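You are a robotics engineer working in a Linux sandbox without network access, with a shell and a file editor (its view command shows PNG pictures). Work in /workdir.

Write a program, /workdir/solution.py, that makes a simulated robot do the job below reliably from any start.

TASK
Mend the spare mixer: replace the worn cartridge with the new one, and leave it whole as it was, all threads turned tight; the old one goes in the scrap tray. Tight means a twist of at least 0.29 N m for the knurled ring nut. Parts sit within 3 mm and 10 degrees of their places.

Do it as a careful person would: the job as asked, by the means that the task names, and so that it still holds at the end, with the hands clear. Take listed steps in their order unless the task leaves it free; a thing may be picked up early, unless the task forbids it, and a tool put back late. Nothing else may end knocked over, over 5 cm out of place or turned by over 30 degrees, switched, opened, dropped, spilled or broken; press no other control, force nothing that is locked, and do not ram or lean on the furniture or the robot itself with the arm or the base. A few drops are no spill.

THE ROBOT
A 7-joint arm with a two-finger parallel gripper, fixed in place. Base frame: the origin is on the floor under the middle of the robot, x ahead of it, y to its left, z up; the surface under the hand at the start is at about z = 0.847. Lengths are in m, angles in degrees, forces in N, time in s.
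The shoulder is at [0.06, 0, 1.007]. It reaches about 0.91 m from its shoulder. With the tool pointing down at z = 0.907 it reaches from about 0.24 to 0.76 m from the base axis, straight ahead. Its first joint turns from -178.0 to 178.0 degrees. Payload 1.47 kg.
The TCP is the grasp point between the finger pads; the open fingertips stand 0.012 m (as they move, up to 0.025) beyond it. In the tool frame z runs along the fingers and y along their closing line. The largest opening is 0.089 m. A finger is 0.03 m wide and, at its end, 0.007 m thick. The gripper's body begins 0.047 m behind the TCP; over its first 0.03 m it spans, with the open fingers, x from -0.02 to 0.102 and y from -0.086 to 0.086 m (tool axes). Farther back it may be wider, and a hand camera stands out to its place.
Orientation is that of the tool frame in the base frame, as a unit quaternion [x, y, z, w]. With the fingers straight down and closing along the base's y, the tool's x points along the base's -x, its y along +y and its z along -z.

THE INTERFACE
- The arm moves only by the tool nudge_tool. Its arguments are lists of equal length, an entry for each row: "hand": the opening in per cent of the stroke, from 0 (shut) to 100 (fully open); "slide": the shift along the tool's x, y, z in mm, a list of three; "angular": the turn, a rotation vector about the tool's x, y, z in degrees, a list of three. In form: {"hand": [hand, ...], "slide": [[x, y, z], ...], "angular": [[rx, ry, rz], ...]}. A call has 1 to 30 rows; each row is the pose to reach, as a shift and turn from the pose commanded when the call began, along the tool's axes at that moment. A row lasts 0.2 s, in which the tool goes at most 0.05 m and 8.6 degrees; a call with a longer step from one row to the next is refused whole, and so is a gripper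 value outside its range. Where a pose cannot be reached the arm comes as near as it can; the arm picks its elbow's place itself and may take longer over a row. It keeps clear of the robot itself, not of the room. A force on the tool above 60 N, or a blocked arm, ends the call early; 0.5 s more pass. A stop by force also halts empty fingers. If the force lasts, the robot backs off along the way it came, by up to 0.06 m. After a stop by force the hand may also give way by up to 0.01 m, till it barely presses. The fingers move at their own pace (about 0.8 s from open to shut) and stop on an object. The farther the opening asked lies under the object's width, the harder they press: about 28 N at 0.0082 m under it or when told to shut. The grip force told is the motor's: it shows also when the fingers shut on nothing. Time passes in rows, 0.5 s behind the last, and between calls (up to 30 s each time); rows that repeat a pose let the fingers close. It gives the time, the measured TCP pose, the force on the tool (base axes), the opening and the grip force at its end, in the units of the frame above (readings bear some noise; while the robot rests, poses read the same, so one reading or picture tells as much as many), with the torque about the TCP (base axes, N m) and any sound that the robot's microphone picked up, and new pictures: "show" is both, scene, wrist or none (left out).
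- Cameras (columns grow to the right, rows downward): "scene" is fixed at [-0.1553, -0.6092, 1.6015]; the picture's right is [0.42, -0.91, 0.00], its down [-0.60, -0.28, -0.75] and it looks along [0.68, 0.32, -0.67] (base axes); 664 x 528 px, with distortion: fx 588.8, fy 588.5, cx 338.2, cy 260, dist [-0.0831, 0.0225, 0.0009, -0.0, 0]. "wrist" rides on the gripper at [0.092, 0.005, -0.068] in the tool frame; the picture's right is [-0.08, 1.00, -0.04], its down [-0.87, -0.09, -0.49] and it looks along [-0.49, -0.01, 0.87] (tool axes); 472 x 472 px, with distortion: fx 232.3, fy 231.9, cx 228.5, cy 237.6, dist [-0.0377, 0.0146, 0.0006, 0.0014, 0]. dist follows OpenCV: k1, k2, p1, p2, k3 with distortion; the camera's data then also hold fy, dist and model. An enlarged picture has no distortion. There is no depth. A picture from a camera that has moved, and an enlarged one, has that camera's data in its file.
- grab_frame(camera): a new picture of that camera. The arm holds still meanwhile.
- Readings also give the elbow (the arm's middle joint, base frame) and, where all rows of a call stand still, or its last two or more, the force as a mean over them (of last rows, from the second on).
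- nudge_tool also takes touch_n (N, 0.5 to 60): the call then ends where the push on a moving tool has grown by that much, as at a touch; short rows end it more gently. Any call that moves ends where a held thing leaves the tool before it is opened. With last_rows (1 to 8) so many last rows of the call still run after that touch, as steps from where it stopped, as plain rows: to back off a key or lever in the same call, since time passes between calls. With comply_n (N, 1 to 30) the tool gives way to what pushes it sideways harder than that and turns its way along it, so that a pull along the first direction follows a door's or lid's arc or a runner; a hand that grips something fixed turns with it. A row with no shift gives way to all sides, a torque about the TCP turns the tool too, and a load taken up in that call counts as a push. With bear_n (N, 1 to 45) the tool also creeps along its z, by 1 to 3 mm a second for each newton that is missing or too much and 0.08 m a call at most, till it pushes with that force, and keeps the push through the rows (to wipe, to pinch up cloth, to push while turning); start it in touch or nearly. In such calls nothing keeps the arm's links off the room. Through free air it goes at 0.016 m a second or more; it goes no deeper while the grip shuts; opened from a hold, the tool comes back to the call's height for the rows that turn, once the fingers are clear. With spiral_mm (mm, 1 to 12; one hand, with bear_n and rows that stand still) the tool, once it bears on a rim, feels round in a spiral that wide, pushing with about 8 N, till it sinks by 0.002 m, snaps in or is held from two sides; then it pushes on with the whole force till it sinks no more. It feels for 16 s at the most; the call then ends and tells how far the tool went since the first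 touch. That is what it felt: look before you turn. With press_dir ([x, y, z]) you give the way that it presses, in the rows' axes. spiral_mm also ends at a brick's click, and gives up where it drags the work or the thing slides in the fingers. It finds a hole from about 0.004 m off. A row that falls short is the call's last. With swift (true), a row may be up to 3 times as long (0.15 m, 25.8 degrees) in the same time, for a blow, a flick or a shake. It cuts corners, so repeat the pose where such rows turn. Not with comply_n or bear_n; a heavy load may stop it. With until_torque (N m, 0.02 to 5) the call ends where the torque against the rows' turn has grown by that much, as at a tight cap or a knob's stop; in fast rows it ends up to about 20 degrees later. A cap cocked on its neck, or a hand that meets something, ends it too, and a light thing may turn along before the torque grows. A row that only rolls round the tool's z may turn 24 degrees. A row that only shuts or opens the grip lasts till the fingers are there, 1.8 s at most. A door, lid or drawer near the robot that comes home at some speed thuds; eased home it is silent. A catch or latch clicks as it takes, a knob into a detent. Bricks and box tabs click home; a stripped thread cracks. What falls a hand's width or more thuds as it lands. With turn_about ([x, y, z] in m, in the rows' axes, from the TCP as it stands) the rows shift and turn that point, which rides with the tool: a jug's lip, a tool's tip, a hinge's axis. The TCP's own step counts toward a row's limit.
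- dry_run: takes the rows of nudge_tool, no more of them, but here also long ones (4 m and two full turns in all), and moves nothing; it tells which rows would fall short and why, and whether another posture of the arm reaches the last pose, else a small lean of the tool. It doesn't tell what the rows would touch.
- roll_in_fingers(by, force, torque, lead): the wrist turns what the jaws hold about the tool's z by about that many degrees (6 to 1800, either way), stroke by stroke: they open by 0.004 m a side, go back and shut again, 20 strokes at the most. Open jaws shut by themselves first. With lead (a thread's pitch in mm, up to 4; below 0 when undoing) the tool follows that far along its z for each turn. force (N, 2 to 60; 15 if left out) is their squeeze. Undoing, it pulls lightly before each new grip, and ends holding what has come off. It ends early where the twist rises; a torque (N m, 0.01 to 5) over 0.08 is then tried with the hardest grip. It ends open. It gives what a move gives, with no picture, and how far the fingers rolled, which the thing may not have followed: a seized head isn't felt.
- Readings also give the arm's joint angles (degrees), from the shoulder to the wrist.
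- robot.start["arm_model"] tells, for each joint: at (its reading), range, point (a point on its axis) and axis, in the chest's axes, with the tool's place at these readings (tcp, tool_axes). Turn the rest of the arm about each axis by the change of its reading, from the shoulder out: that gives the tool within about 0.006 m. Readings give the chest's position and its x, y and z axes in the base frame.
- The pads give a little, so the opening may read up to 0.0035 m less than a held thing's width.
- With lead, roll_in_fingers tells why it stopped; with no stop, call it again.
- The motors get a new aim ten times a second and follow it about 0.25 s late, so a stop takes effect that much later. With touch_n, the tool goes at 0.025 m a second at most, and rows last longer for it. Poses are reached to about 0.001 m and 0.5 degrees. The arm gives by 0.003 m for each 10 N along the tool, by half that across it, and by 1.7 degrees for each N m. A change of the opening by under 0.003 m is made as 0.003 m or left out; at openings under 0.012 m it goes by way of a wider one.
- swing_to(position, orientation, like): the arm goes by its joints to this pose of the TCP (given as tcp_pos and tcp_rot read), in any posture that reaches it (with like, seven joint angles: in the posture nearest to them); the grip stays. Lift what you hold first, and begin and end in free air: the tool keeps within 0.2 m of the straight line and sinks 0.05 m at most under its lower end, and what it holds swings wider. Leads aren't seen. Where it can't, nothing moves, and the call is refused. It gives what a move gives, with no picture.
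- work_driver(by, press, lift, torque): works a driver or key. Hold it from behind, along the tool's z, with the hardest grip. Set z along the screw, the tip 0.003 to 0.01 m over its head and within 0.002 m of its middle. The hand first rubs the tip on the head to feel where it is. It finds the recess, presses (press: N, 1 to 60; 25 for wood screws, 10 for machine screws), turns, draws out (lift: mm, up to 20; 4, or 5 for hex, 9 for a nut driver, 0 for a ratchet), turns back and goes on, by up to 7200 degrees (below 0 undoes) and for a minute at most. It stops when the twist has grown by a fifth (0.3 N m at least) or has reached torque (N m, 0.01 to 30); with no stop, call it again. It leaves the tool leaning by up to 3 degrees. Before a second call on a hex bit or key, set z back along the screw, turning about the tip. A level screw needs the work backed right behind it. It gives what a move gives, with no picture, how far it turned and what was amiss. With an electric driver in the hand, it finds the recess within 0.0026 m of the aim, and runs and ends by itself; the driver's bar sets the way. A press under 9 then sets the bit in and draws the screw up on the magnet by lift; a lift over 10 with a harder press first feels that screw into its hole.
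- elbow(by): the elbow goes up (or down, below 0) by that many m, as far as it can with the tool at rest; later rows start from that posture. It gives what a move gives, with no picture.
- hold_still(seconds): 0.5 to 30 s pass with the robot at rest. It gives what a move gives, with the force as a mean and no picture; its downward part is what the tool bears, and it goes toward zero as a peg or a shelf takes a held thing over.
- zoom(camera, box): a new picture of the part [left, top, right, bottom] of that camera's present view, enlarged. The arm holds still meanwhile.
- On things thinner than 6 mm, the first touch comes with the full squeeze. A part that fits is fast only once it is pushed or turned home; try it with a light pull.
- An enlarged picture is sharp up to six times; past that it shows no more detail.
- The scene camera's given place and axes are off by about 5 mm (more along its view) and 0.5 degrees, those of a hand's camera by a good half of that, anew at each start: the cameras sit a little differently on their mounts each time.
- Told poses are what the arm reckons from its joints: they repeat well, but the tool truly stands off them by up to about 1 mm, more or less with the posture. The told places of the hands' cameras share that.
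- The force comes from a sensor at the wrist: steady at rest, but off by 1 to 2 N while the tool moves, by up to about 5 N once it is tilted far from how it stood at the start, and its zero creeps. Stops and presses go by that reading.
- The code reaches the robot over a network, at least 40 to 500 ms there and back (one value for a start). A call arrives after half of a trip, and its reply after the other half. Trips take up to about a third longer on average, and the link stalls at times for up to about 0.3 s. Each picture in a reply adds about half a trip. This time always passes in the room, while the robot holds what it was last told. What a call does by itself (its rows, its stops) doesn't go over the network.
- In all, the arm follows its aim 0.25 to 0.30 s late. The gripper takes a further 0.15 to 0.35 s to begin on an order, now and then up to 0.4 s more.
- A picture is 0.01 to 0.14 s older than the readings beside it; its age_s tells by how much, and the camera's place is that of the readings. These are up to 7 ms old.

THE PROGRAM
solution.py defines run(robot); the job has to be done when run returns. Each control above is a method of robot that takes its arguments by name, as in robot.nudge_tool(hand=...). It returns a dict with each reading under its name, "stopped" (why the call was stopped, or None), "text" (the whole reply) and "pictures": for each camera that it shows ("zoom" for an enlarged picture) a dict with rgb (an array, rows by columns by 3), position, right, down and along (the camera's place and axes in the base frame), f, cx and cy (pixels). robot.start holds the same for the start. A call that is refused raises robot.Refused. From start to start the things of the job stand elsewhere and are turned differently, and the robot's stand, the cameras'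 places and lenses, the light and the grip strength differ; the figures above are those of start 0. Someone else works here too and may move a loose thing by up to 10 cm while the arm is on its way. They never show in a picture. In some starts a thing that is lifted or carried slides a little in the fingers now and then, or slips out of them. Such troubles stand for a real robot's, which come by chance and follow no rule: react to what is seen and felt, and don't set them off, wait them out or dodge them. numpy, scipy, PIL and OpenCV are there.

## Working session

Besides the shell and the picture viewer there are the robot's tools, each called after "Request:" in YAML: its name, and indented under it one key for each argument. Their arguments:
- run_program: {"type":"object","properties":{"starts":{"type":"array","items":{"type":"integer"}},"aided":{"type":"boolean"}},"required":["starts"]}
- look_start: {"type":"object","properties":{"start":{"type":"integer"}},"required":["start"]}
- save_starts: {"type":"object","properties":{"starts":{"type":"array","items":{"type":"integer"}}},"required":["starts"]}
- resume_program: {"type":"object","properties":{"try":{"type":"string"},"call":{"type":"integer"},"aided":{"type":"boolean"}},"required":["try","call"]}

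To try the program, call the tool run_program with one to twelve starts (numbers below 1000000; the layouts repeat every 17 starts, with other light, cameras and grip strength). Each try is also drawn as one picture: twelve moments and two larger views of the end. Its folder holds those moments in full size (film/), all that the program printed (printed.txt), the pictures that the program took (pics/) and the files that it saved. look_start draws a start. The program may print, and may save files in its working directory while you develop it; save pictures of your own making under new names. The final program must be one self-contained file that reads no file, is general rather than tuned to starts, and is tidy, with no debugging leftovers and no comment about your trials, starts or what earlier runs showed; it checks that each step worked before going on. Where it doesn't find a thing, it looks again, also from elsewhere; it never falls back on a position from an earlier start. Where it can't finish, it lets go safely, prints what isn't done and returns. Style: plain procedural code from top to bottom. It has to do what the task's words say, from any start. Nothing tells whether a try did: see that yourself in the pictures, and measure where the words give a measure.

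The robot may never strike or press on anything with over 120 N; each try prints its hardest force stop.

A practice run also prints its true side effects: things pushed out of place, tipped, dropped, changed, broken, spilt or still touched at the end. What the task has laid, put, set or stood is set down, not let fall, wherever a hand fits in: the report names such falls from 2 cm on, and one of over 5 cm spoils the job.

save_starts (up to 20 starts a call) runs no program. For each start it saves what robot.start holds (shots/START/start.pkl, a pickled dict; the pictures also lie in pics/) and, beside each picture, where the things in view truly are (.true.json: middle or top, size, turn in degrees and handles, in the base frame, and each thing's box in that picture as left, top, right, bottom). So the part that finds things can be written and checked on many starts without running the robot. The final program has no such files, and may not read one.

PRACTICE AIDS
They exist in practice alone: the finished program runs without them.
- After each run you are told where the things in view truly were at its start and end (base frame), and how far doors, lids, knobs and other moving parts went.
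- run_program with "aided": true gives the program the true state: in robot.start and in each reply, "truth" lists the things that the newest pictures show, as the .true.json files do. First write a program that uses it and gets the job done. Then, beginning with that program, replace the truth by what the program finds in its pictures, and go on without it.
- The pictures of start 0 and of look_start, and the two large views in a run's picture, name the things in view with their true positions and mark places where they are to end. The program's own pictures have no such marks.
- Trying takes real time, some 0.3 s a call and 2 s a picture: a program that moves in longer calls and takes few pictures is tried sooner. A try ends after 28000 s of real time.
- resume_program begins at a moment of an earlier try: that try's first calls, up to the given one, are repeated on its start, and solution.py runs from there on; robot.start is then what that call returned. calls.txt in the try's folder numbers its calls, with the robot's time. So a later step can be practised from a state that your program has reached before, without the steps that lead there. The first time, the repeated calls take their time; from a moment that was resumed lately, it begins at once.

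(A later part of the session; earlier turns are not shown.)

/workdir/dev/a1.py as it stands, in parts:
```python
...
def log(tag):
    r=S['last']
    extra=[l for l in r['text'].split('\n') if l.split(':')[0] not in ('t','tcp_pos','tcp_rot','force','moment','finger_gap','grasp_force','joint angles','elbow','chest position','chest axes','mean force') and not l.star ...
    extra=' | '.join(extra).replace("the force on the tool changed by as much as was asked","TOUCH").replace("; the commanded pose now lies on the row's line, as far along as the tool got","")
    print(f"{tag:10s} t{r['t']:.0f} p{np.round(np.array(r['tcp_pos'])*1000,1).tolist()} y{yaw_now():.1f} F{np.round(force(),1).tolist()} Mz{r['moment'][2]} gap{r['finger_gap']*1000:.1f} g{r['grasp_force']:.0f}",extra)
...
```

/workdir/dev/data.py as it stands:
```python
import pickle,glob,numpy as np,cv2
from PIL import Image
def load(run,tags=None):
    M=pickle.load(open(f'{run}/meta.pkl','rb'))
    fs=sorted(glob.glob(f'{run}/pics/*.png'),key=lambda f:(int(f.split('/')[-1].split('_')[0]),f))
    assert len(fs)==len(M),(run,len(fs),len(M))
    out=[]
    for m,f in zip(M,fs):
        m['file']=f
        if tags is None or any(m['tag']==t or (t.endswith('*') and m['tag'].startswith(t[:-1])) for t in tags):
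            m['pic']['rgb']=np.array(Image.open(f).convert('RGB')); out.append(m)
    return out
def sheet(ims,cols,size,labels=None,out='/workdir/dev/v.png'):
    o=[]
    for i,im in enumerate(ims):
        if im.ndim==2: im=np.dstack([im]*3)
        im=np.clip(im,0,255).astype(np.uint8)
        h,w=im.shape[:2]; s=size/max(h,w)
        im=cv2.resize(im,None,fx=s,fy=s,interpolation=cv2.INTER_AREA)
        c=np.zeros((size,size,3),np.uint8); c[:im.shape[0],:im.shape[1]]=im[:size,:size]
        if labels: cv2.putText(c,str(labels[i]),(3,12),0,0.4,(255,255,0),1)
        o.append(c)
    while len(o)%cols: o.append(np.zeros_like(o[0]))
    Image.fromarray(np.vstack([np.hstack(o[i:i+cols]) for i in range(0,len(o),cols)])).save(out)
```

Request:
run_program:
  starts: [17,19,20,21,22,23,24,26,27,28,29,30]
  aided: true

```text
start 17: the program ran to its end; ended at 576 s after 360 calls; force stops 0; side effects: none; picture: runs/011_start17/film.png
truly, at the start (base frame, m): new cartridge middle [0.296, -0.338, 0.879], turned 178.0 degrees; chrome shroud middle [0.491, -0.304, 0.953], turned -134.0 degrees; mixer lever middle [0.471, -0.284, 0.989], turned -134.0 degrees; scrap tray top [0.362, -0.493, 0.852], turned -146.0 degrees; deodorant can middle [0.312, -0.24, 0.933], turned -88.0 degrees
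truly, at the end (base frame, m): chrome shroud middle [0.491, -0.304, 0.953], turned -134.0 degrees; mixer lever middle [0.471, -0.284, 0.989], turned -134.0 degrees; worn cartridge middle [0.362, -0.491, 0.883], turned -149.0 degrees; scrap tray top [0.362, -0.493, 0.852], turned -146.0 degrees; deodorant can middle [0.312, -0.24, 0.933], turned -88.0 degrees; scrap tray middle [0.362, -0.493, 0.86], turned -146.0 degrees; bath salt box middle [0.741, -0.191, 0.899], turned 26.0 degrees; leaflet middle [0.667, -0.565, 0.99], turned -116.0 degrees

start 19: the program ran to its end; ended at 301 s after 185 calls; force stops 0; side effects: none; picture: runs/011_start19/film.png
truly, at the start (base frame, m): new cartridge middle [0.248, -0.48, 0.793], turned 89.0 degrees; chrome shroud middle [0.427, -0.522, 0.873], turned -149.0 degrees; mixer lever middle [0.411, -0.495, 0.913], turned -149.0 degrees; scrap tray top [0.241, -0.648, 0.762], turned 83.0 degrees; mini shower gel middle [0.417, -0.374, 0.805], turned 108.0 degrees
truly, at the end (base frame, m): new cartridge middle [0.248, -0.48, 0.793], turned 89.0 degrees; knurled ring nut middle [0.618, -0.331, 0.77], turned -74.0 degrees; chrome shroud middle [0.168, -0.521, 0.773], turned 151.0 degrees; mixer lever middle [0.551, -0.386, 0.777], turned -149.0 degrees; worn cartridge middle [0.406, -0.745, 0.771], turned -34.0 degrees; scrap tray top [0.241, -0.648, 0.762], turned 83.0 degrees; scrap tray middle [0.241, -0.648, 0.771], turned 83.0 degrees; mini shower gel middle [0.417, -0.374, 0.805], turned 108.0 degrees; deodorant can middle [0.018, -0.677, 0.845], turned 86.0 degrees; leaflet middle [0.46, -0.864, 0.896], turned -158.0 degrees; hand cream tube middle [0.681, -0.57, 0.831], turned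 -133.0 degrees

start 20: the program ran to its end; ended at 574 s after 354 calls; force stops 0; side effects: none; picture: runs/011_start20/film.png
truly, at the start (base frame, m): new cartridge middle [0.426, 0.553, 0.753], turned 156.0 degrees; chrome shroud middle [0.297, 0.622, 0.828], turned -36.0 degrees; mixer lever middle [0.28, 0.599, 0.865], turned -36.0 degrees; scrap tray top [0.496, 0.452, 0.725], turned 80.0 degrees; cotton ball jar middle [0.528, 0.199, 0.796], turned -154.0 degrees; scrap tray middle [0.496, 0.452, 0.734], turned 80.0 degrees
truly, at the end (base frame, m): chrome shroud middle [0.297, 0.622, 0.828], turned -36.0 degrees; mixer lever middle [0.279, 0.598, 0.866], turned -37.0 degrees; worn cartridge middle [0.496, 0.452, 0.757], turned -44.0 degrees; scrap tray top [0.496, 0.452, 0.725], turned 80.0 degrees; leaflet middle [0.47, 0.824, 0.849], turned -30.0 degrees; scrap tray middle [0.496, 0.452, 0.734], turned 80.0 degrees

start 21: the program ran to its end; ended at 576 s after 387 calls; force stops 0; side effects: none; picture: runs/011_start21/film.png
truly, at the start (base frame, m): new cartridge middle [0.389, -0.242, 0.813], turned -3.0 degrees; chrome shroud middle [0.504, -0.332, 0.895], turned -132.0 degrees; mixer lever middle [0.481, -0.31, 0.935], turned -132.0 degrees; scrap tray top [0.333, -0.404, 0.782], turned -151.0 degrees
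truly, at the end (base frame, m): chrome shroud middle [0.504, -0.332, 0.895], turned -132.0 degrees; mixer lever middle [0.48, -0.311, 0.936], turned -131.0 degrees; worn cartridge middle [0.333, -0.403, 0.817], turned -147.0 degrees; scrap tray top [0.333, -0.405, 0.782], turned -151.0 degrees; scrap tray middle [0.333, -0.405, 0.791], turned -151.0 degrees; leaflet middle [0.702, -0.546, 0.922], turned -117.0 degrees; plaster box middle [0.783, -0.191, 0.841], turned -65.0 degrees

start 22: the program ran to its end; ended at 514 s after 357 calls; force stops 0; side effects: none; picture: runs/011_start22/film.png
truly, at the start (base frame, m): new cartridge middle [0.452, -0.415, 0.837], turned 158.0 degrees; chrome shroud middle [0.545, -0.324, 0.916], turned -127.0 degrees; mixer lever middle [0.52, -0.306, 0.956], turned -127.0 degrees; scrap tray top [0.33, -0.502, 0.807], turned -113.0 degrees
truly, at the end (base frame, m): chrome shroud middle [0.545, -0.324, 0.916], turned -127.0 degrees; mixer lever middle [0.52, -0.305, 0.957], turned -127.0 degrees; worn cartridge middle [0.33, -0.501, 0.841], turned -151.0 degrees; scrap tray top [0.33, -0.502, 0.807], turned -113.0 degrees; leaflet middle [0.763, -0.508, 0.949], turned -138.0 degrees; scrap tray middle [0.33, -0.502, 0.816], turned -113.0 degrees

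start 23: the program ran to its end; ended at 562 s after 343 calls; force stops 0; side effects: none; picture: runs/011_start23/film.png
truly, at the start (base frame, m): new cartridge middle [0.459, -0.179, 0.785], turned 85.0 degrees; chrome shroud middle [0.548, -0.102, 0.854], turned -104.0 degrees; mixer lever middle [0.52, -0.095, 0.888], turned -104.0 degrees; scrap tray top [0.41, -0.296, 0.759], turned 27.0 degrees; soap refill bottle middle [0.473, 0.117, 0.852], turned 159.0 degrees; spray bottle middle [0.673, 0.034, 0.885], turned 125.0 degrees; scrap tray middle [0.41, -0.296, 0.768], turned 27.0 degrees
truly, at the end (base frame, m): chrome shroud middle [0.548, -0.102, 0.855], turned -104.0 degrees; mixer lever middle [0.52, -0.096, 0.889], turned -102.0 degrees; worn cartridge middle [0.409, -0.295, 0.789], turned -131.0 degrees; scrap tray top [0.41, -0.296, 0.759], turned 27.0 degrees; spray bottle middle [0.673, 0.034, 0.885], turned 125.0 degrees; soap refill bottle middle [0.473, 0.117, 0.852], turned 159.0 degrees; leaflet middle [0.805, -0.2, 0.896], turned -121.0 degrees; scrap tray middle [0.41, -0.296, 0.768], turned 27.0 degrees

start 24: the program ran to its end; ended at 570 s after 395 calls; force stops 2, the hardest at 60 N; side effects: none; picture: runs/011_start24/film.png
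truly, at the start (base frame, m): new cartridge middle [0.536, -0.459, 0.683], turned -126.0 degrees; chrome shroud middle [0.623, -0.395, 0.746], turned -136.0 degrees; mixer lever middle [0.606, -0.377, 0.777], turned -136.0 degrees; scrap tray top [0.485, -0.565, 0.659], turned 127.0 degrees; bath salt box middle [0.311, -0.343, 0.702], turned -59.0 degrees; soap refill bottle middle [0.456, -0.262, 0.749], turned -179.0 degrees; scrap tray middle [0.485, -0.565, 0.667], turned 127.0 degrees
truly, at the end (base frame, m): chrome shroud middle [0.623, -0.395, 0.747], turned -134.0 degrees; mixer lever middle [0.606, -0.378, 0.778], turned -135.0 degrees; worn cartridge middle [0.487, -0.563, 0.686], turned -138.0 degrees; scrap tray top [0.485, -0.565, 0.659], turned 127.0 degrees; soap refill bottle middle [0.456, -0.262, 0.749], turned -179.0 degrees; scrap tray middle [0.485, -0.565, 0.667], turned 127.0 degrees; leaflet middle [0.808, -0.607, 0.777], turned -145.0 degrees; bath salt box middle [0.311, -0.343, 0.702], turned -59.0 degrees

start 26: the program ran to its end; ended at 667 s after 385 calls; force stops 1, the hardest at 60 N; side effects: none; picture: runs/011_start26/film.png
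truly, at the start (base frame, m): new cartridge middle [0.477, -0.42, 0.724], turned -154.0 degrees; chrome shroud middle [0.64, -0.34, 0.787], turned -131.0 degrees; mixer lever middle [0.619, -0.322, 0.819], turned -131.0 degrees; scrap tray top [0.46, -0.557, 0.7], turned -108.0 degrees; scrap tray middle [0.46, -0.557, 0.708], turned -108.0 degrees
truly, at the end (base frame, m): chrome shroud middle [0.64, -0.34, 0.789], turned -131.0 degrees; mixer lever middle [0.619, -0.322, 0.819], turned -131.0 degrees; worn cartridge middle [0.462, -0.556, 0.728], turned -140.0 degrees; scrap tray top [0.46, -0.558, 0.7], turned -108.0 degrees; leaflet middle [0.87, -0.42, 0.811], turned -123.0 degrees; scrap tray middle [0.46, -0.558, 0.708], turned -108.0 degrees

start 27: the program ran to its end; ended at 603 s after 365 calls; force stops 0; side effects: none; picture: runs/011_start27/film.png
truly, at the start (base frame, m): new cartridge middle [0.427, -0.373, 0.725], turned -148.0 degrees; chrome shroud middle [0.569, -0.275, 0.799], turned -127.0 degrees; mixer lever middle [0.546, -0.258, 0.835], turned -127.0 degrees; scrap tray top [0.516, -0.508, 0.697], turned -134.0 degrees
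truly, at the end (base frame, m): chrome shroud middle [0.569, -0.275, 0.799], turned -127.0 degrees; mixer lever middle [0.546, -0.258, 0.835], turned -127.0 degrees; worn cartridge middle [0.517, -0.508, 0.729], turned -138.0 degrees; scrap tray top [0.516, -0.508, 0.697], turned -134.0 degrees; scrap tray middle [0.516, -0.508, 0.706], turned -134.0 degrees; hand cream tube middle [0.294, -0.253, 0.768], turned 34.0 degrees; leaflet middle [0.794, -0.57, 0.834], turned -118.0 degrees

start 28: the program ran to its end; ended at 547 s after 372 calls; force stops 0; side effects: none; picture: runs/011_start28/film.png
truly, at the start (base frame, m): new cartridge middle [0.536, -0.388, 0.847], turned -156.0 degrees; chrome shroud middle [0.579, -0.227, 0.922], turned -124.0 degrees; mixer lever middle [0.555, -0.211, 0.96], turned -124.0 degrees; scrap tray top [0.445, -0.465, 0.819], turned -9.0 degrees; mini conditioner middle [0.197, -0.5, 0.867], turned -164.0 degrees
truly, at the end (base frame, m): chrome shroud middle [0.579, -0.227, 0.922], turned -124.0 degrees; mixer lever middle [0.555, -0.211, 0.961], turned -125.0 degrees; worn cartridge middle [0.445, -0.464, 0.852], turned -140.0 degrees; scrap tray top [0.445, -0.465, 0.819], turned -9.0 degrees; cream cleanser middle [0.626, -0.054, 0.929], turned -73.0 degrees; scrap tray middle [0.445, -0.465, 0.828], turned -9.0 degrees; leaflet middle [0.781, -0.493, 0.964], turned -108.0 degrees

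start 29: the program ran to its end; ended at 522 s after 365 calls; force stops 0; side effects: none; picture: runs/011_start29/film.png
truly, at the start (base frame, m): new cartridge middle [0.558, -0.402, 0.844], turned 65.0 degrees; chrome shroud middle [0.527, -0.325, 0.923], turned -140.0 degrees; mixer lever middle [0.507, -0.302, 0.963], turned -140.0 degrees; scrap tray top [0.352, -0.416, 0.815], turned 101.0 degrees; cream cleanser middle [0.424, -0.157, 0.922], turned 116.0 degrees; scrap tray middle [0.352, -0.416, 0.825], turned 101.0 degrees
truly, at the end (base frame, m): chrome shroud middle [0.527, -0.325, 0.923], turned -140.0 degrees; mixer lever middle [0.507, -0.302, 0.963], turned -140.0 degrees; worn cartridge middle [0.351, -0.413, 0.849], turned -146.0 degrees; scrap tray top [0.352, -0.416, 0.815], turned 101.0 degrees; cream cleanser middle [0.424, -0.157, 0.922], turned 116.0 degrees; scrap tray middle [0.352, -0.416, 0.825], turned 101.0 degrees; leaflet middle [0.757, -0.542, 0.954], turned -133.0 degrees

start 30: the program ran to its end; ended at 604 s after 341 calls; force stops 0; side effects: none; picture: runs/011_start30/film.png
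truly, at the start (base frame, m): new cartridge middle [0.149, -0.604, 0.798], turned 136.0 degrees; chrome shroud middle [0.232, -0.515, 0.868], turned -168.0 degrees; mixer lever middle [0.226, -0.489, 0.902], turned -168.0 degrees; scrap tray top [0.03, -0.629, 0.772], turned 148.0 degrees; deodorant can middle [-0.181, -0.461, 0.854], turned 28.0 degrees
truly, at the end (base frame, m): chrome shroud middle [0.232, -0.515, 0.869], turned -168.0 degrees; mixer lever middle [0.227, -0.489, 0.904], turned -168.0 degrees; worn cartridge middle [0.032, -0.629, 0.802], turned 178.0 degrees; scrap tray top [0.03, -0.629, 0.772], turned 148.0 degrees; scrap tray middle [0.03, -0.629, 0.78], turned 148.0 degrees; leaflet middle [0.286, -0.833, 0.901], turned -154.0 degrees; deodorant can middle [-0.181, -0.461, 0.854], turned 28.0 degrees
```

```bash
cd /workdir; cat > dev/sum1.py <<'E'
import sys,re,glob,numpy as np
for d in sorted(glob.glob(f'runs/{sys.argv[1]}_*')):
    L=open(d+'/printed.txt').read().split('\n')
    out=[];prev=None
    for l in L:
        m=re.search(r'inhand (.*) \[(.*)\] dyaw (\S+) tilt (\S+)',l)
        if m:
            v=np.array(m[2].split(),float); cur=(m[1],v,float(m[3]),int(m[4]))
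            if prev and prev[0]==cur[0] and (np.abs(v-prev[1]).max()>2.2 or abs(cur[3]-prev[3])>2): out.append(f'SLID {cur[0]} {np.round(v-prev[1],1)} dyaw {cur[2]-prev[2]:.0f} tilt {cur[3]}')
            prev=cur
        if 'MOVED' in l or 'LOST' in l or 'reach' in l: out.append(l[:330])
        elif l.startswith('!!') and 'heard: pop' not in l and 'heard: snap' not in l and 'torque grew' not in l: out.append(l[11:260])
    print(d[5:],[l.split()[-1][:5] for l in L if l.startswith(('free after','turned','   nutyaw'))],[l.split('rolled:')[1][:6]+('S' if 'stopped' in l else '') for l in L if l.startswith('tight')],'snaps',sum('snap' in l and l[:2]=='!!' for l in L),'ext',[l.split()[-1] for l in L if ' ext ' in l])
    for o in out: print('     ',o)
E
python3 dev/sum1.py 011
```

```text
011_start17 ['960', '1223.', '-19.0', '-33.0', '-35.0'] [' 9.0 |S', ' 0.0 |S'] snaps 3 ext ['0.0235', '0.0244', '0.0251', '0.024']
011_start19 ['1200'] [] snaps 0 ext ['0.0246', '0.0257', '0.0255', '0.0251']
      t297 p[297.8, -608.7, 957.4] y-69.6 F[0.6, 0.0, 0.5] Mz-0.01 gap0.0 g22 heard: thud, thud | stopped in row 5: the held thing left the tool; the commanded pose is now the measured one
      LOST worn cartridge stopped in row 5: the held thing left the tool; the commanded pose is now the measured one {'name': 'worn cartridge', 'centre': [0.406, -0.745, 0.771], 'size': [0.028, 0.031, 0.07], 'yaw': -34.0, 'tilt': 90, 'foot_top_z': [0.75, 0.791]}
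011_start20 ['960', '946.1', '-20.0', '-23.0', '-25.0'] [' 1.0 |S', ' 1.0 |S'] snaps 1 ext ['0.0236', '0.0247', '0.025', '0.0239']
011_start21 ['1200', '1287.', '-14.0', '-28.0', '-31.0'] [' 10.0 S', ' 60.0 '] snaps 2 ext ['0.0235', '0.025', '0.0255', '0.0241']
011_start22 ['960', '1114.', '61.0', '59.0', '59.0'] [' 1.0 |S', ' 8.0 |S'] snaps 1 ext ['0.0236', '0.0245', '0.0256', '0.0242']
011_start23 ['720', '957.0', '-49.0', '-57.0', '-58.0'] [' 1.0 |S', ' 0.0 |S'] snaps 0 ext ['0.0243', '0.0251', '0.0252', '0.0247']
011_start24 ['960', '1095.', '-37.0', '-45.0', '-47.0'] [' 1.0 |S', ' 16.0 S'] snaps 0 ext ['0.0244', '0.0257', '0.0257', '0.025']
      t251 p[618.6, -390.1, 797.8] y-46.2 F[0.2, -0.2, -2.4] Mz-0.01 gap15.5 g28 stops so far: 1 | stopped in row 27: the arm was blocked; the commanded pose is now the measured one
      SLID worn cartridge [2.9 0.  2. ] dyaw 2 tilt 16
      SLID worn cartridge [-0.1  0.3 -0.2] dyaw 1 tilt 23
      t304 p[624.8, -395.7, 775.9] y-46.3 F[-12.3, 9.0, 37.7] Mz0.0 gap15.5 g28 stops so far: 2, the hardest at 60 N | stopped in row 4: the force on the tool passed its limit at 60 N (the readings are from after the stop); the commanded pose is now the m
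      t498 p[626.5, -397.7, 749.0] y-45.8 F[1.4, -0.9, 0.2] Mz0.01 gap39.9 g28 stops so far: 3, the hardest at 60 N | stopped in row 3: the force on the tool passed its limit at 60 N (the readings are from after the stop); the commanded pose is now the me
011_start26 ['1440', '1233.', '89.0', '75.0', '75.0'] [' 1.0 |S', ' 0.0 |S'] snaps 1 ext ['0.024', '0.0249', '0.0249', '0.0238']
      t594 p[641.4, -341.6, 796.3] y-41.2 F[0.3, -1.7, -1.0] Mz0.13 gap44.0 g28 stops so far: 1, the hardest at 60 N | stopped in row 3: the force on the tool passed its limit at 60 N (the readings are from after the stop); the commanded pose is now the m
011_start27 ['1440', '1268.', '60.0', '55.0', '50.0'] [' 7.0 |S', ' 0.0 |S'] snaps 2 ext ['0.0238', '0.0249', '0.0253', '0.024']
      SLID worn cartridge [ 0.1 -0.1  0.6] dyaw 1 tilt 3
011_start28 ['1200', '1142.', '18.0', '12.0', '11.0'] [' 1.0 |S', ' 16.0 S'] snaps 1 ext ['0.0242', '0.0255', '0.0253', '0.0248']
011_start29 ['1200', '1188.', '-63.0', '-69.0', '-76.0'] [' 9.0 |S', ' 1.0 |S'] snaps 2 ext ['0.0242', '0.0251', '0.0255', '0.0242']
011_start30 ['960', '926.0', '-55.0', '-58.0', '-60.0'] [' 0.0 |S', ' 16.0 S'] snaps 0 ext ['0.0239', '0.0252', '0.0246', '0.0244']
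      SLID worn cartridge [-0.2  0.6  0.1] dyaw 0 tilt 3
```

```bash
cd /workdir && f(){ sed "s/'name': //; s/'size': \[[^]]*\], //g; s/stopped in row//; s/; the commanded pose.*//" | awk '/push/{printf "(%s %s)", $2,$3; next}{print}' | cut -c1-330; }; echo 19; grep -A6 "stem probe" runs/011_start19/printed.txt | f; echo 24; grep -A26 "stem probe" runs/011_start24/printed.txt | f; for s in 24 26 30 23; do echo $s; tac runs/011_start$s/printed.txt | sed '/nutyaw/q' | tac | tail -n +4 | grep -v "^grip\|^ *$" | f; done
```

```text
19
stem probe t281 p[427.5, -521.9, 940.8] y-59.1 F[0.8, 0.3, 1.0] Mz-0.01 gap0.0 g22  7: TOUCH
    ext 0.0251
grip       t288 p[427.9, -522.3, 905.4] y-58.9 F[1.2, -0.7, 0.6] Mz-0.01 gap19.9 g28 
     inhand worn cartridge [-3.   0.4 24.4] dyaw -90.1 tilt 0
pulled     t295 p[427.3, -522.1, 959.4] y-58.9 F[1.0, -0.3, 0.2] Mz-0.01 gap19.9 g28 
     inhand worn cartridge [-2.4  0.  24.4] dyaw -90.1 tilt 2
!!         t297 p[297.8, -608.7, 957.4] y-69.6 F[0.6, 0.0, 0.5] Mz-0.01 gap0.0 g22 heard: thud, thud |  5: the held thing left the tool
24
stem probe t237 p[623.7, -395.4, 804.2] y-45.7 F[0.3, 0.1, 0.5] Mz0.0 gap0.0 g22  7: TOUCH
    ext 0.025
grip       t245 p[623.9, -395.6, 776.8] y-46.2 F[-0.1, -0.3, -0.2] Mz-0.02 gap15.5 g28 
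     inhand worn cartridge [-2.4  0.3 24.8] dyaw -89.8 tilt 1
!!         t251 p[618.6, -390.1, 797.8] y-46.2 F[0.2, -0.2, -2.4] Mz-0.01 gap15.5 g28 stops so far: 1 |  27: the arm was blocked
pulled     t251 p[618.6, -390.1, 797.8] y-46.2 F[0.2, -0.2, -2.4] Mz-0.01 gap15.5 g28 stops so far: 1 |  27: the arm was blocked
     inhand worn cartridge [ 0.5  0.3 26.8] dyaw -87.8 tilt 16
     inhand worn cartridge [ 0.4  0.6 26.6] dyaw -86.9 tilt 23
set        t262 p[475.8, -551.6, 714.7] y-53.1 F[0.4, -0.1, 0.1] Mz0.0 gap15.5 g28 stops so far: 1 |  9: TOUCH
tray [ 0.47478035 -0.55141388] [0.485, -0.565, 0.659]
grip       t280 p[537.3, -460.2, 708.4] y-36.4 F[0.3, -0.1, -0.2] Mz-0.01 gap15.5 g28 stops so far: 1
     inhand new cartridge [-1.8 -0.3 25.4] dyaw -89.6 tilt 0
     inhand new cartridge [-2.   0.4 25.3] dyaw -89.7 tilt 0
touch      t290 p[623.8, -395.3, 797.6] y-46.3 F[0.7, -0.4, 0.2] Mz0.01 gap15.5 g28 stops so far: 1 |  10: TOUCH
     over home 0.0207
(20.6 5.31)(19.7 8.65)(18.1 11.63)(17.2 14.87)(14.2 15.63)(12.1 19.05)(11.7 23.47)(10.4 27.84)(9.2 32.19)!!         t304 p[624.8, -395.7, 775.9] y-46.3 F[-12.3, 9.0, 37.7] Mz0.0 gap15.5 g28 stops so far: 2, the hardest at 60 N |  4: the force on the tool passed its limit at 60 N (the readings are from after the stop)
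(-1.0 37.74)(-1.0 5.81)
24
     inhand chrome shroud [-1.8  0.6 14.7] dyaw -89.2 tilt 0
     inhand chrome shroud [-1.7  0.1 14.5] dyaw -89.2 tilt 0
touch      t485 p[624.4, -395.8, 764.2] y-45.8 F[3.9, -2.4, -1.3] Mz0.0 gap40.3 g28 stops so far: 2, the hardest at 60 N |  6: TOUCH
     over home 0.0038
(1.1 0.44)(0.9 5.65)(0.9 10.36)(0.7 15.84)(0.5 21.84)(-9.4 11.59)(-9.4 17.13)(-9.4 23.27)!!         t498 p[626.5, -397.7, 749.0] y-45.8 F[1.4, -0.9, 0.2] Mz0.01 gap39.9 g28 stops so far: 3, the hardest at 60 N |  3: the force on the tool passed its limit at 60 N (the readings are from after the stop)
(-11.4 0.2)(-11.4 6.54)(-11.4 12.51)(-11.4 18.55)(-11.4 24.51)(-11.5 30.37)(-11.5 36.9)(-11.5 42.73)    {'chrome shroud', 'centre': [0.623, -0.395, 0.747], 'yaw': -136.0, 'tilt': 0, 'foot_top_z': [0.735, 0.759]}
     inhand mixer lever [-23.7   0.6  11.7] dyaw -89.2 tilt 1
     inhand mixer lever [-23.5   0.9  11.9] dyaw -89.1 tilt 1
touch      t540 p[623.2, -394.6, 799.3] y-45.9 F[0.0, 0.4, -1.5] Mz0.0 gap36.3 g27 stops so far: 3, the hardest at 60 N |  11: TOUCH
     over home 0.0105
(7.3 -0.61)(3.4 -0.71)(1.2 2.78)(1.2 7.83)(1.1 13.57)(0.8 17.41)(-0.9 20.29)(-2.5 21.86)(-5.0 23.13)(-5.5 27.87)(-5.6 33.83)(-5.9 38.48)(-6.0 42.58)    {'mixer lever', 'centre': [0.606, -0.378, 0.778], 'yaw': -135.0, 'tilt': 0, 'foot_top_z': [0.763, 0.793]}
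DONE
26
     inhand chrome shroud [ 0.1 -0.7 14.5] dyaw -90.2 tilt 0
     inhand chrome shroud [ 0.8 -0.3 14.6] dyaw -90.5 tilt 0
touch      t582 p[639.7, -339.4, 803.5] y-41.4 F[-0.6, -0.4, 0.4] Mz-0.01 gap44.0 g28  7: TOUCH
     over home 0.0016
(1.5 6.47)(1.5 12.2)(1.4 17.92)(1.4 23.64)(1.3 28.67)(1.2 34.36)!!         t594 p[641.4, -341.6, 796.3] y-41.2 F[0.3, -1.7, -1.0] Mz0.13 gap44.0 g28 stops so far: 1, the hardest at 60 N |  3: the force on the tool passed its limit at 60 N (the readings are from after the stop)
(-5.6 -1.0)(-5.5 5.88)(-5.5 11.61)(-5.5 17.39)(-5.6 23.02)(-5.6 28.78)(-5.6 34.61)(-5.6 40.33)(-5.7 46.09)    {'chrome shroud', 'centre': [0.64, -0.34, 0.789], 'yaw': -131.0, 'tilt': 0, 'foot_top_z': [0.776, 0.801]}
     inhand mixer lever [-26.9  -0.8  10.6] dyaw -89.7 tilt 0
     inhand mixer lever [-27.1   0.   11.2] dyaw -89.8 tilt 0
touch      t645 p[640.0, -340.3, 831.3] y-41.2 F[-1.0, -0.3, 3.7] Mz-0.01 gap39.9 g28 stops so far: 1, the hardest at 60 N
     over home 0.0008
(0.8 7.71)(0.7 13.23)(0.7 18.77)(0.6 24.38)(0.4 30.05)!!         t655 p[639.9, -340.2, 829.9] y-40.9 F[-21.7, 11.6, 35.2] Mz-0.06 gap39.9 g28 heard: snap | stops so far: 1, the hardest at 60 N
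(-0.6 35.18)    {'mixer lever', 'centre': [0.619, -0.322, 0.819], 'yaw': -131.0, 'tilt': 0, 'foot_top_z': [0.804, 0.834]}
DONE
30
     inhand chrome shroud [-0.5 -2.  13. ] dyaw -90.0 tilt 1
     inhand chrome shroud [-0.1 -1.  13.1] dyaw -90.0 tilt 1
touch      t521 p[231.2, -516.1, 882.4] y-78.0 F[-0.9, 1.2, 5.1] Mz0.0 gap44.5 g28 
     over home 0.0015
(1.4 11.47)(1.2 18.13)(-4.8 14.22)(-4.8 20.7)(-4.8 27.14)(-4.8 33.73)(-4.8 40.39)(-4.8 46.97)    {'chrome shroud', 'centre': [0.232, -0.516, 0.869], 'yaw': -168.0, 'tilt': 0, 'foot_top_z': [0.856, 0.883]}
     inhand mixer lever [-27.1  -0.9  11.6] dyaw -90.1 tilt 1
     inhand mixer lever [-27.   -1.2  10.8] dyaw -89.9 tilt 0
touch      t574 p[230.8, -515.4, 914.5] y-78.1 F[-0.6, 0.2, 0.5] Mz0.01 gap40.1 g28  15: TOUCH
     over home 0.002
(1.9 6.44)(1.8 12.77)(1.7 19.03)(0.5 21.74)(-2.6 22.59)(-6.1 23.06)(-6.5 28.47)(-6.6 33.44)(-6.9 39.8)(-7.2 46.0)    {'mixer lever', 'centre': [0.227, -0.489, 0.904], 'yaw': -168.0, 'tilt': 0, 'foot_top_z': [0.887, 0.92]}
DONE
23
     inhand chrome shroud [ 0.3 -0.1 12.2] dyaw -89.9 tilt 1
     inhand chrome shroud [-0.6  0.3 13.7] dyaw -90.1 tilt 0
touch      t481 p[548.8, -102.0, 868.4] y-13.9 F[-0.2, 0.1, 0.9] Mz0.02 gap47.2 g27  8: TOUCH
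     over home 0.0017
(1.6 7.51)(1.5 14.77)(-3.5 12.87)(-3.6 17.65)(-8.4 14.16)(-13.2 14.98)(-13.3 20.78)(-13.3 28.21)(-13.3 35.54)(-13.3 42.92)    {'chrome shroud', 'centre': [0.548, -0.102, 0.855], 'yaw': -104.0, 'tilt': 0, 'foot_top_z': [0.842, 0.868]}
     inhand mixer lever [-28.   -0.2  10.2] dyaw -90.8 tilt 1
     inhand mixer lever [-28.   -0.7  11.1] dyaw -90.5 tilt 0
touch      t534 p[548.1, -101.6, 911.1] y-14.2 F[-0.9, 0.2, -0.4] Mz0.02 gap42.5 g28  10: TOUCH
     over home 0.0132
(13.3 4.81)(8.1 3.97)(7.8 9.69)(6.6 16.22)(1.0 12.07)(0.9 19.11)(-1.7 20.66)(-4.6 20.65)(-6.7 25.11)(-6.9 32.05)(-7.1 37.47)(-7.3 43.63)    {'mixer lever', 'centre': [0.52, -0.096, 0.889], 'yaw': -102.0, 'tilt': 0, 'foot_top_z': [0.873, 0.906]}
DONE
```

```bash
cd /workdir/dev && python3 -c "
from data import *
ims=[];lab=[]
for r in sorted(glob.glob('../runs/011*')):
    M=load(r,['survey','lever'])
    for k in (2,5):
        ims.append(M[k]['pic']['rgb']); lab.append(r[-7:])
sheet(ims,6,320,lab)"
```

```text
(no output)
```

View /workdir/dev/v.png

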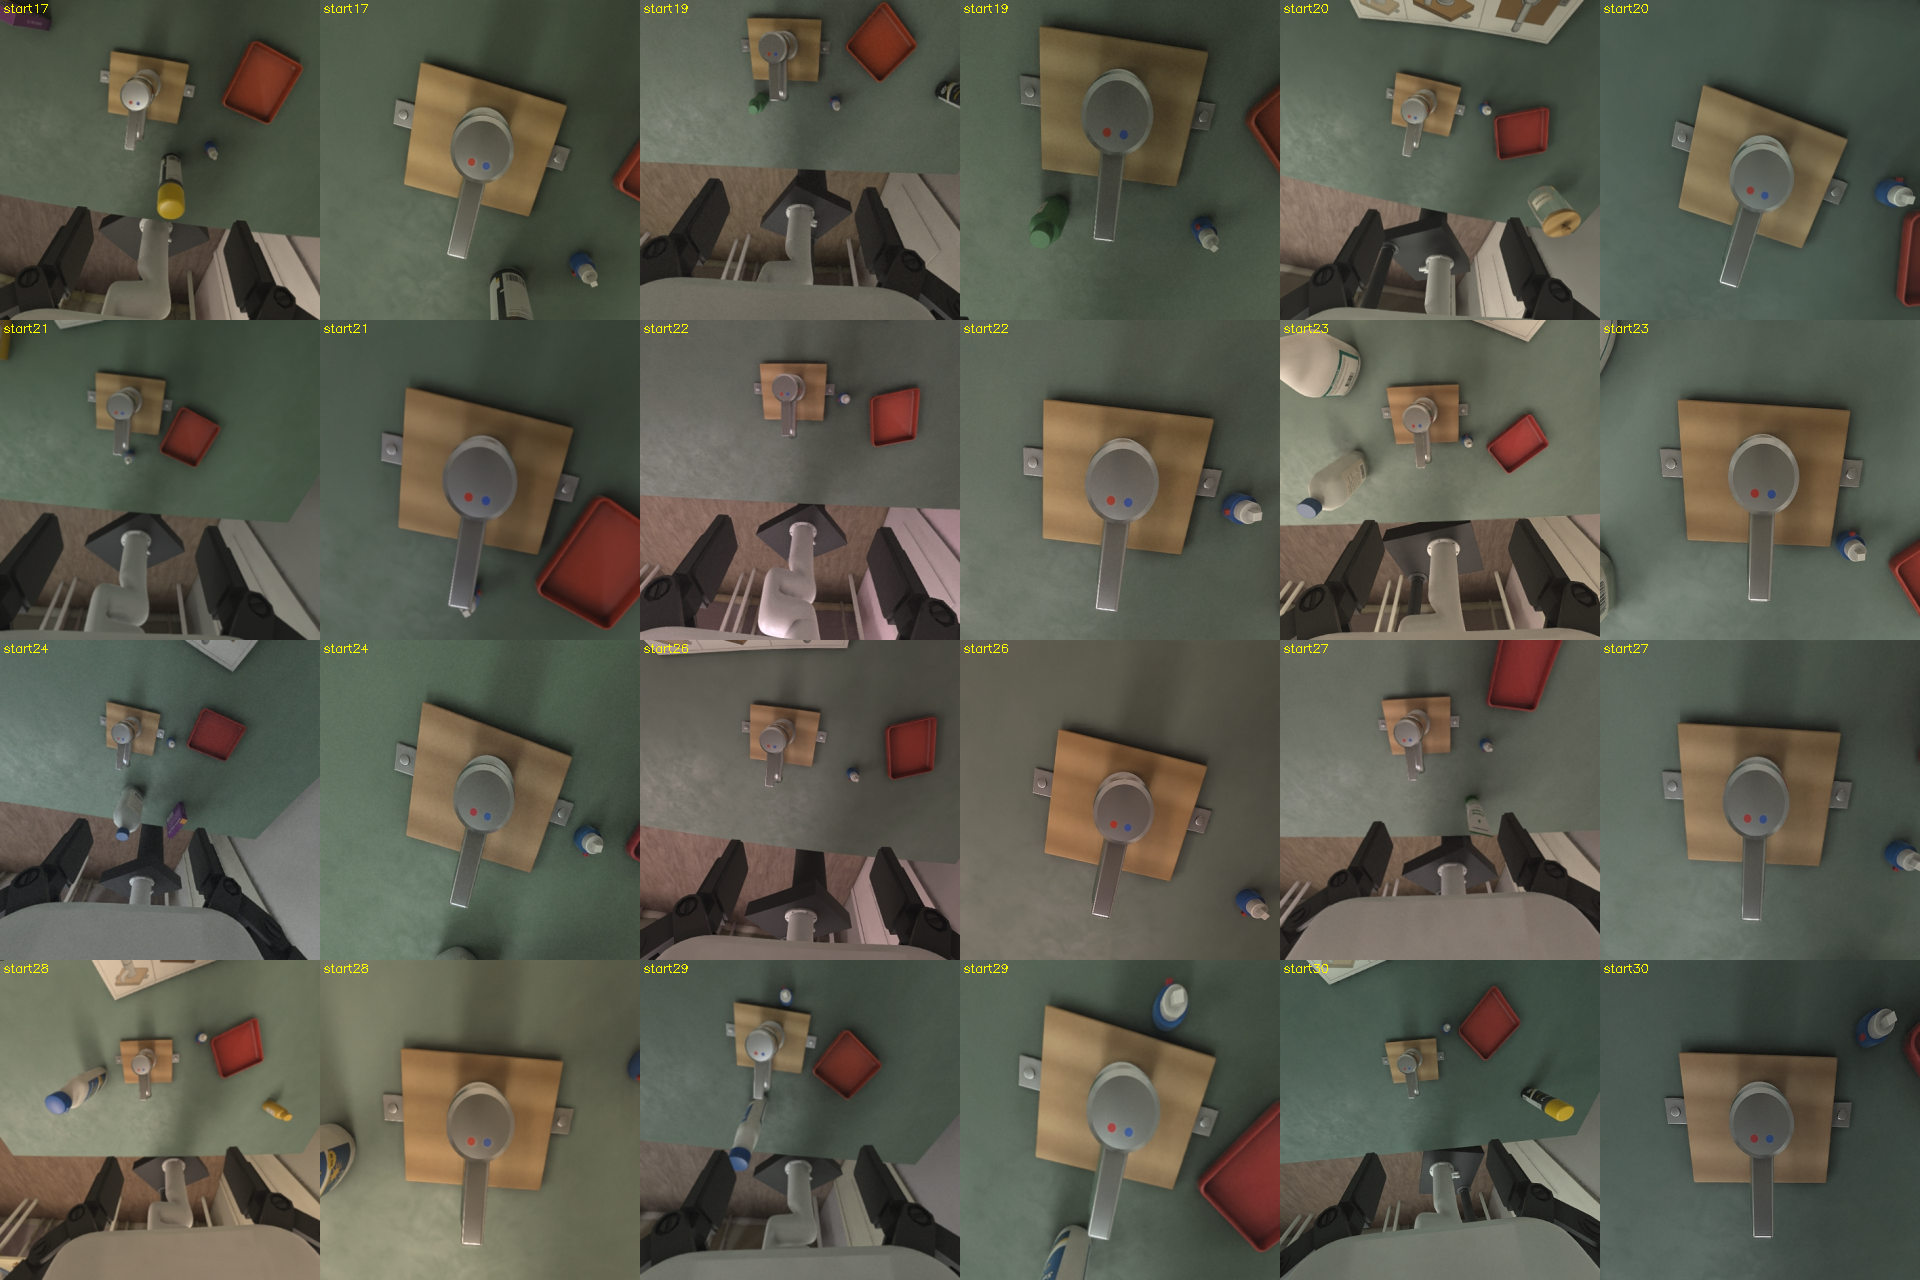

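```bash
cd /workdir/dev && cat > vis.py <<'E'
import cv2
import numpy as np
from scipy.spatial.transform import Rotation

def turn(axis, degrees):
    return Rotation.from_euler(axis, degrees, degrees=True).as_matrix()
def unit(a): return np.array([np.cos(np.radians(a)),np.sin(np.radians(a))])
def wrap(a): return (a+180)%360-180
def heading(v): return np.degrees(np.arctan2(v[1],v[0]))

def as_view(pic):
    """An undistorted, smoothed picture with its pinhole camera."""
    K = np.array([[pic["f"], 0, pic["cx"]], [0, pic.get("fy", pic["f"]), pic["cy"]], [0, 0, 1.0]])
    rgb = np.ascontiguousarray(pic["rgb"])
    if "dist" in pic:
        maps = cv2.initUndistortRectifyMap(K, np.array(pic["dist"], float), None, K, rgb.shape[1::-1], cv2.CV_32FC1)
        rgb = cv2.remap(rgb, *maps, cv2.INTER_LINEAR, borderMode=cv2.BORDER_REPLICATE)
    tone = cv2.GaussianBlur(rgb.astype(np.float32), (0, 0), 1.0)
    logs = np.log(tone + 12)
    gx, gy = (cv2.Sobel(logs, cv2.CV_32F, *order, scale=0.125) for order in ((1, 0), (0, 1)))
    xx, yy, xy = (gx * gx).sum(2), (gy * gy).sum(2), (gx * gy).sum(2)
    grain = np.sqrt(np.percentile(xx + yy, 35))
    edges = np.dstack([xx - yy, 2 * xy]) / (xx + yy + (3 * grain + 0.01) ** 2)[..., None]
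    return {"K": K, "eye": np.array(pic["position"], float), "axes": np.array([pic["right"], pic["down"], pic["along"]], float).T,
            "tone": tone, "logs": logs, "slope": np.sqrt(xx + yy), "grain": grain, "edges": edges.astype(np.float32)}

def remount(view, fix):
    return dict(view, eye=view["eye"] + view["axes"] @ fix[:3], axes=view["axes"] @ Rotation.from_rotvec(fix[3:]).as_matrix())

def project(view, points):
    h = (points - view["eye"]) @ (view["axes"] @ view["K"].T)
    return h[..., :2] / np.maximum(h[..., 2:], 1e-3)

def sample(image, uv):
    uv = np.clip(uv, -9, 9999).astype(np.float32)
    return cv2.remap(image, uv[..., 0], uv[..., 1], cv2.INTER_LINEAR)

def inside(shape, p, shrink=0.3):
    hit = np.zeros(p.shape[:-1], bool)
    x, y, z = np.moveaxis(p, -1, 0)
    for r, z0, z1 in shape.get("drums", ()):
        hit |= (np.hypot(x, y) < r - shrink) & (z > z0 + shrink) & (z < z1 - shrink)
    for x0, x1, half, z0, z1, rise in shape.get("bars", []) + shape.get("screens", []):
        level = z - rise * (x - x0) / (x1 - x0)
        hit |= (x > x0 + shrink) & (x < x1 - shrink) & (abs(y) < half - shrink) & (level > z0 + shrink) & (level < z1 - shrink)
    return hit

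def outline(shape, eye, step):
    """Points and tangents of the shape's edges that an eye sees; all in the shape's own millimetres."""
    rings, lines = list(shape.get("marks", ())), []
    for r, z0, z1 in shape.get("drums", ()):
        rings += [(0, 0, r, z0), (0, 0, r, z1)]
        if np.hypot(*eye[:2]) > 1.5 * r:
            for side in (1, -1):
                xy = r * unit(heading(eye) + side * np.degrees(np.arccos(r / np.hypot(*eye[:2]))))
                lines.append(((*xy, z0), (*xy, z1)))
    for x0, x1, half, z0, z1, rise in shape.get("bars", ()):
        top = [(x0, -half, z1), (x1, -half, z1 + rise), (x1, half, z1 + rise), (x0, half, z1)]
        lines += zip(top, top[1:] + top[:1])
    points, tangents = [], []
    for x, y, r, z in rings:
        c, s = unit(np.linspace(0, 360, max(int(6.3 * r / step), int(24 / step)), endpoint=False))
        points.append(np.c_[x + r * c, y + r * s, z + 0 * c])
        tangents.append(np.c_[-s, c, 0 * c])
    for a, b in np.array(lines, float):
        length = np.linalg.norm(b - a)
        n = int(np.clip(length, 12, 60) / step)
        points.append(a + np.linspace(0.12, 0.88, n)[:, None] * (b - a))
        tangents.append(np.tile((b - a) / length, (n, 1)))
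    points, tangents = np.vstack(points), np.vstack(tangents)
    rays = (eye - points) / np.linalg.norm(eye - points, axis=1)[:, None]
    seen = ~inside(shape, points + np.geomspace(0.7, 170, 40)[:, None, None] * rays).any(0)
    return points[seen], tangents[seen]

def frame(body):
    return body["R"] * (body["scale"][[0, 0, 1]] / 1000)

def edge_points(view, shape, body, step):
    points, tangents = outline(shape, np.linalg.solve(frame(body), view["eye"] - body["p"]), step)
    world = body["p"] + points @ frame(body).T
    uv = project(view, world)
    along = project(view, world + 0.1 * tangents @ frame(body).T) - uv
    normals = along[:, ::-1] * [1, -1] / (np.linalg.norm(along, axis=1)[:, None] + 1e-9)
    return points, uv, normals

def match(views, shape, bodies, shifts, slack):
    """The best of these poses, each tried at all shifts, by how well edges within `slack` run along the shape's."""
    fields = []
    for view in views:
        blur = max(1.0, slack * view["K"][0, 0] / np.linalg.norm(bodies[0]["p"] + shifts.mean(0) - view["eye"]))
        fields.append(cv2.GaussianBlur(view["edges"], (0, 0), blur) * np.hypot(1, blur / 2))
    ranked = []
    for body in bodies:
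        total = np.zeros(len(shifts))
        for view, field in zip(views, fields):
            points, _, n = edge_points(view, shape, body, 4.0)
            seen = sample(field, project(view, body["p"] + points @ frame(body).T + shifts[:, None]))
            total += np.minimum(seen[..., 0] * (n[:, 0] ** 2 - n[:, 1] ** 2) + seen[..., 1] * 2 * n[:, 0] * n[:, 1], 1).mean(1)
        ranked.append(dict(body, p=body["p"] + shifts[total.argmax()], score=total.max() / len(views)))
    return sorted(ranked, key=lambda body: -body["score"])

def nudged(body, x):
    return dict(body, p=body["p"] + x[:3], R=Rotation.from_rotvec(x[3:6]).as_matrix() @ body["R"], scale=body["scale"] + x[6:8])

def nearest_edges(view, uv, normals, reach):
    offsets = np.arange(-np.ceil(reach) - 2, np.ceil(reach) + 2.5, 0.5)
    side = normals[:, None, ::-1] * [1, -1]
    line = sum(sample(view["tone"], uv[:, None] + offsets[:, None] * normals[:, None] + k * side) for k in (-3, -1.5, 0, 1.5, 3)) / 5
    step = np.linalg.norm(line[:, 2:] - line[:, :-2], axis=2)
    left, mid, right = step[:, :-2], step[:, 1:-1], step[:, 2:]
    contrast = (mid / (line[:, 2:-2].mean(2) + 12)) ** 2
    firm = contrast / (contrast + (2 * view["grain"] + 0.01) ** 2) * (mid >= left) * (mid > right)
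    best = np.arange(len(uv)), (firm * np.exp(-(offsets[2:-2] / reach) ** 2)).argmax(1)
    fraction = 0.25 * (right[best] - left[best]) / np.maximum(2 * mid[best] - left[best] - right[best], 1e-6)
    within = (line.sum(2) > 0).all(1) & (uv > reach + 5).all(1) & (uv < np.array(view["slope"].shape[::-1]) - reach - 6).all(1)
    return offsets[2:-2][best[1]] + np.clip(fraction, -0.5, 0.5), firm[best] * within, within

def refine(views, shape, body, spread, slack):
    """Fits the shape's edges to the pictures. `spread` holds how far place, turn, scale and camera mount may be off."""
    spread = np.diag(spread)[np.asarray(spread) > 0] if np.ndim(spread) == 1 else spread
    q = np.zeros(len(spread))
    for part in (1, 1, 0.7, 0.5, 0.35, 0.25, 0.15, 0.1, 0.1):
        A, b, hits = [np.eye(len(q))], [-q], []
        x = q @ spread
        for view in views:
            reach = max(2.0, part * slack * view["K"][0, 0] / np.linalg.norm(body["p"] - view["eye"]))
            points, uv, normals = edge_points(remount(view, x[8:]), shape, nudged(body, x), 1.5)
            miss, firm, within = nearest_edges(view, uv, normals, reach)
            weight = firm / (1 + (2.5 * miss / reach) ** 2) / (0.7 * reach)
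            slopes = []
            for trial in x + 0.01 * spread:
                moved = nudged(body, trial)
                slopes.append(((project(remount(view, trial[8:]), moved["p"] + points @ frame(moved).T) - uv) * normals).sum(1) / 0.01)
            A.append(np.array(slopes).T * weight[:, None])
            b.append(miss * weight)
            hits.append(((firm > 0.4) & (abs(miss) < 1.5)))
        q += np.linalg.lstsq(np.vstack(A), np.concatenate(b), rcond=None)[0]
    x = q @ spread
    return dict(nudged(body, x), mount=x[8:], score=np.concatenate(hits).mean())

def grid(*spans):
    axes = [np.arange(-round(half / step), round(half / step) + 1) * step for half, step in spans]
    return np.stack(np.meshgrid(*axes, indexing="ij"), -1).reshape(-1, len(axes))

def draw(view, shape, body, col=(255,0,255), im=None, k=2):
    if im is None: im = cv2.resize(np.clip(255*(view["tone"]/255)**0.7,0,255).astype(np.uint8),None,fx=k,fy=k,interpolation=cv2.INTER_CUBIC)
    _, uv, _ = edge_points(view, shape, body, 1.5)
    for u,v in uv:
        if abs(u)<5000 and abs(v)<5000: cv2.circle(im,(int(round((u+.5)*k-.5)),int(round((v+.5)*k-.5))),1,col,-1)
    return im
E
cat > geo1.py <<'E'
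from data import *; from vis import *
# orthophotos of the lever at the height of its top, to read proportions
M=load('../runs/011_start17',['lever','cart top','scene mixer','cart side'])
T=M[0]['truth']; print(T['mixer lever'])
def ortho(v,c,yaw,half,res):
    g=np.arange(-half,half,res); X,Y=np.meshgrid(g,-g)
    P=np.stack([X,Y,0*X],-1)@turn('z',yaw).T+c
    im=sample(v['tone'],project(v,P)); im=255*(im/255)**0.7
    for t in np.arange(-half,half,0.01):
        i=int(round((t+half)/res)); im[i,::6]=(255,255,0); im[::6,i]=(255,255,0)
    return im
v=as_view(M[1]['pic']); c=as_view(M[4]['pic'])
sheet([ortho(v,[.4912,-.3035,1.0005],136,0.09,0.0003),ortho(v,[.4912,-.3035,0.863],136,0.09,0.0003),ortho(c,[.296,-.340,0.877],88,0.03,0.0001),M[0]['pic']['rgb'],M[2]['pic']['rgb'],M[5]['pic']['rgb']],3,600)
E
python3 geo1.py
```

```text
{'name': 'mixer lever', 'centre': [0.471, -0.284, 0.989], 'size': [0.043, 0.1, 0.035], 'yaw': -134.0, 'tilt': 0, 'foot_top_z': [0.972, 1.007]}
```

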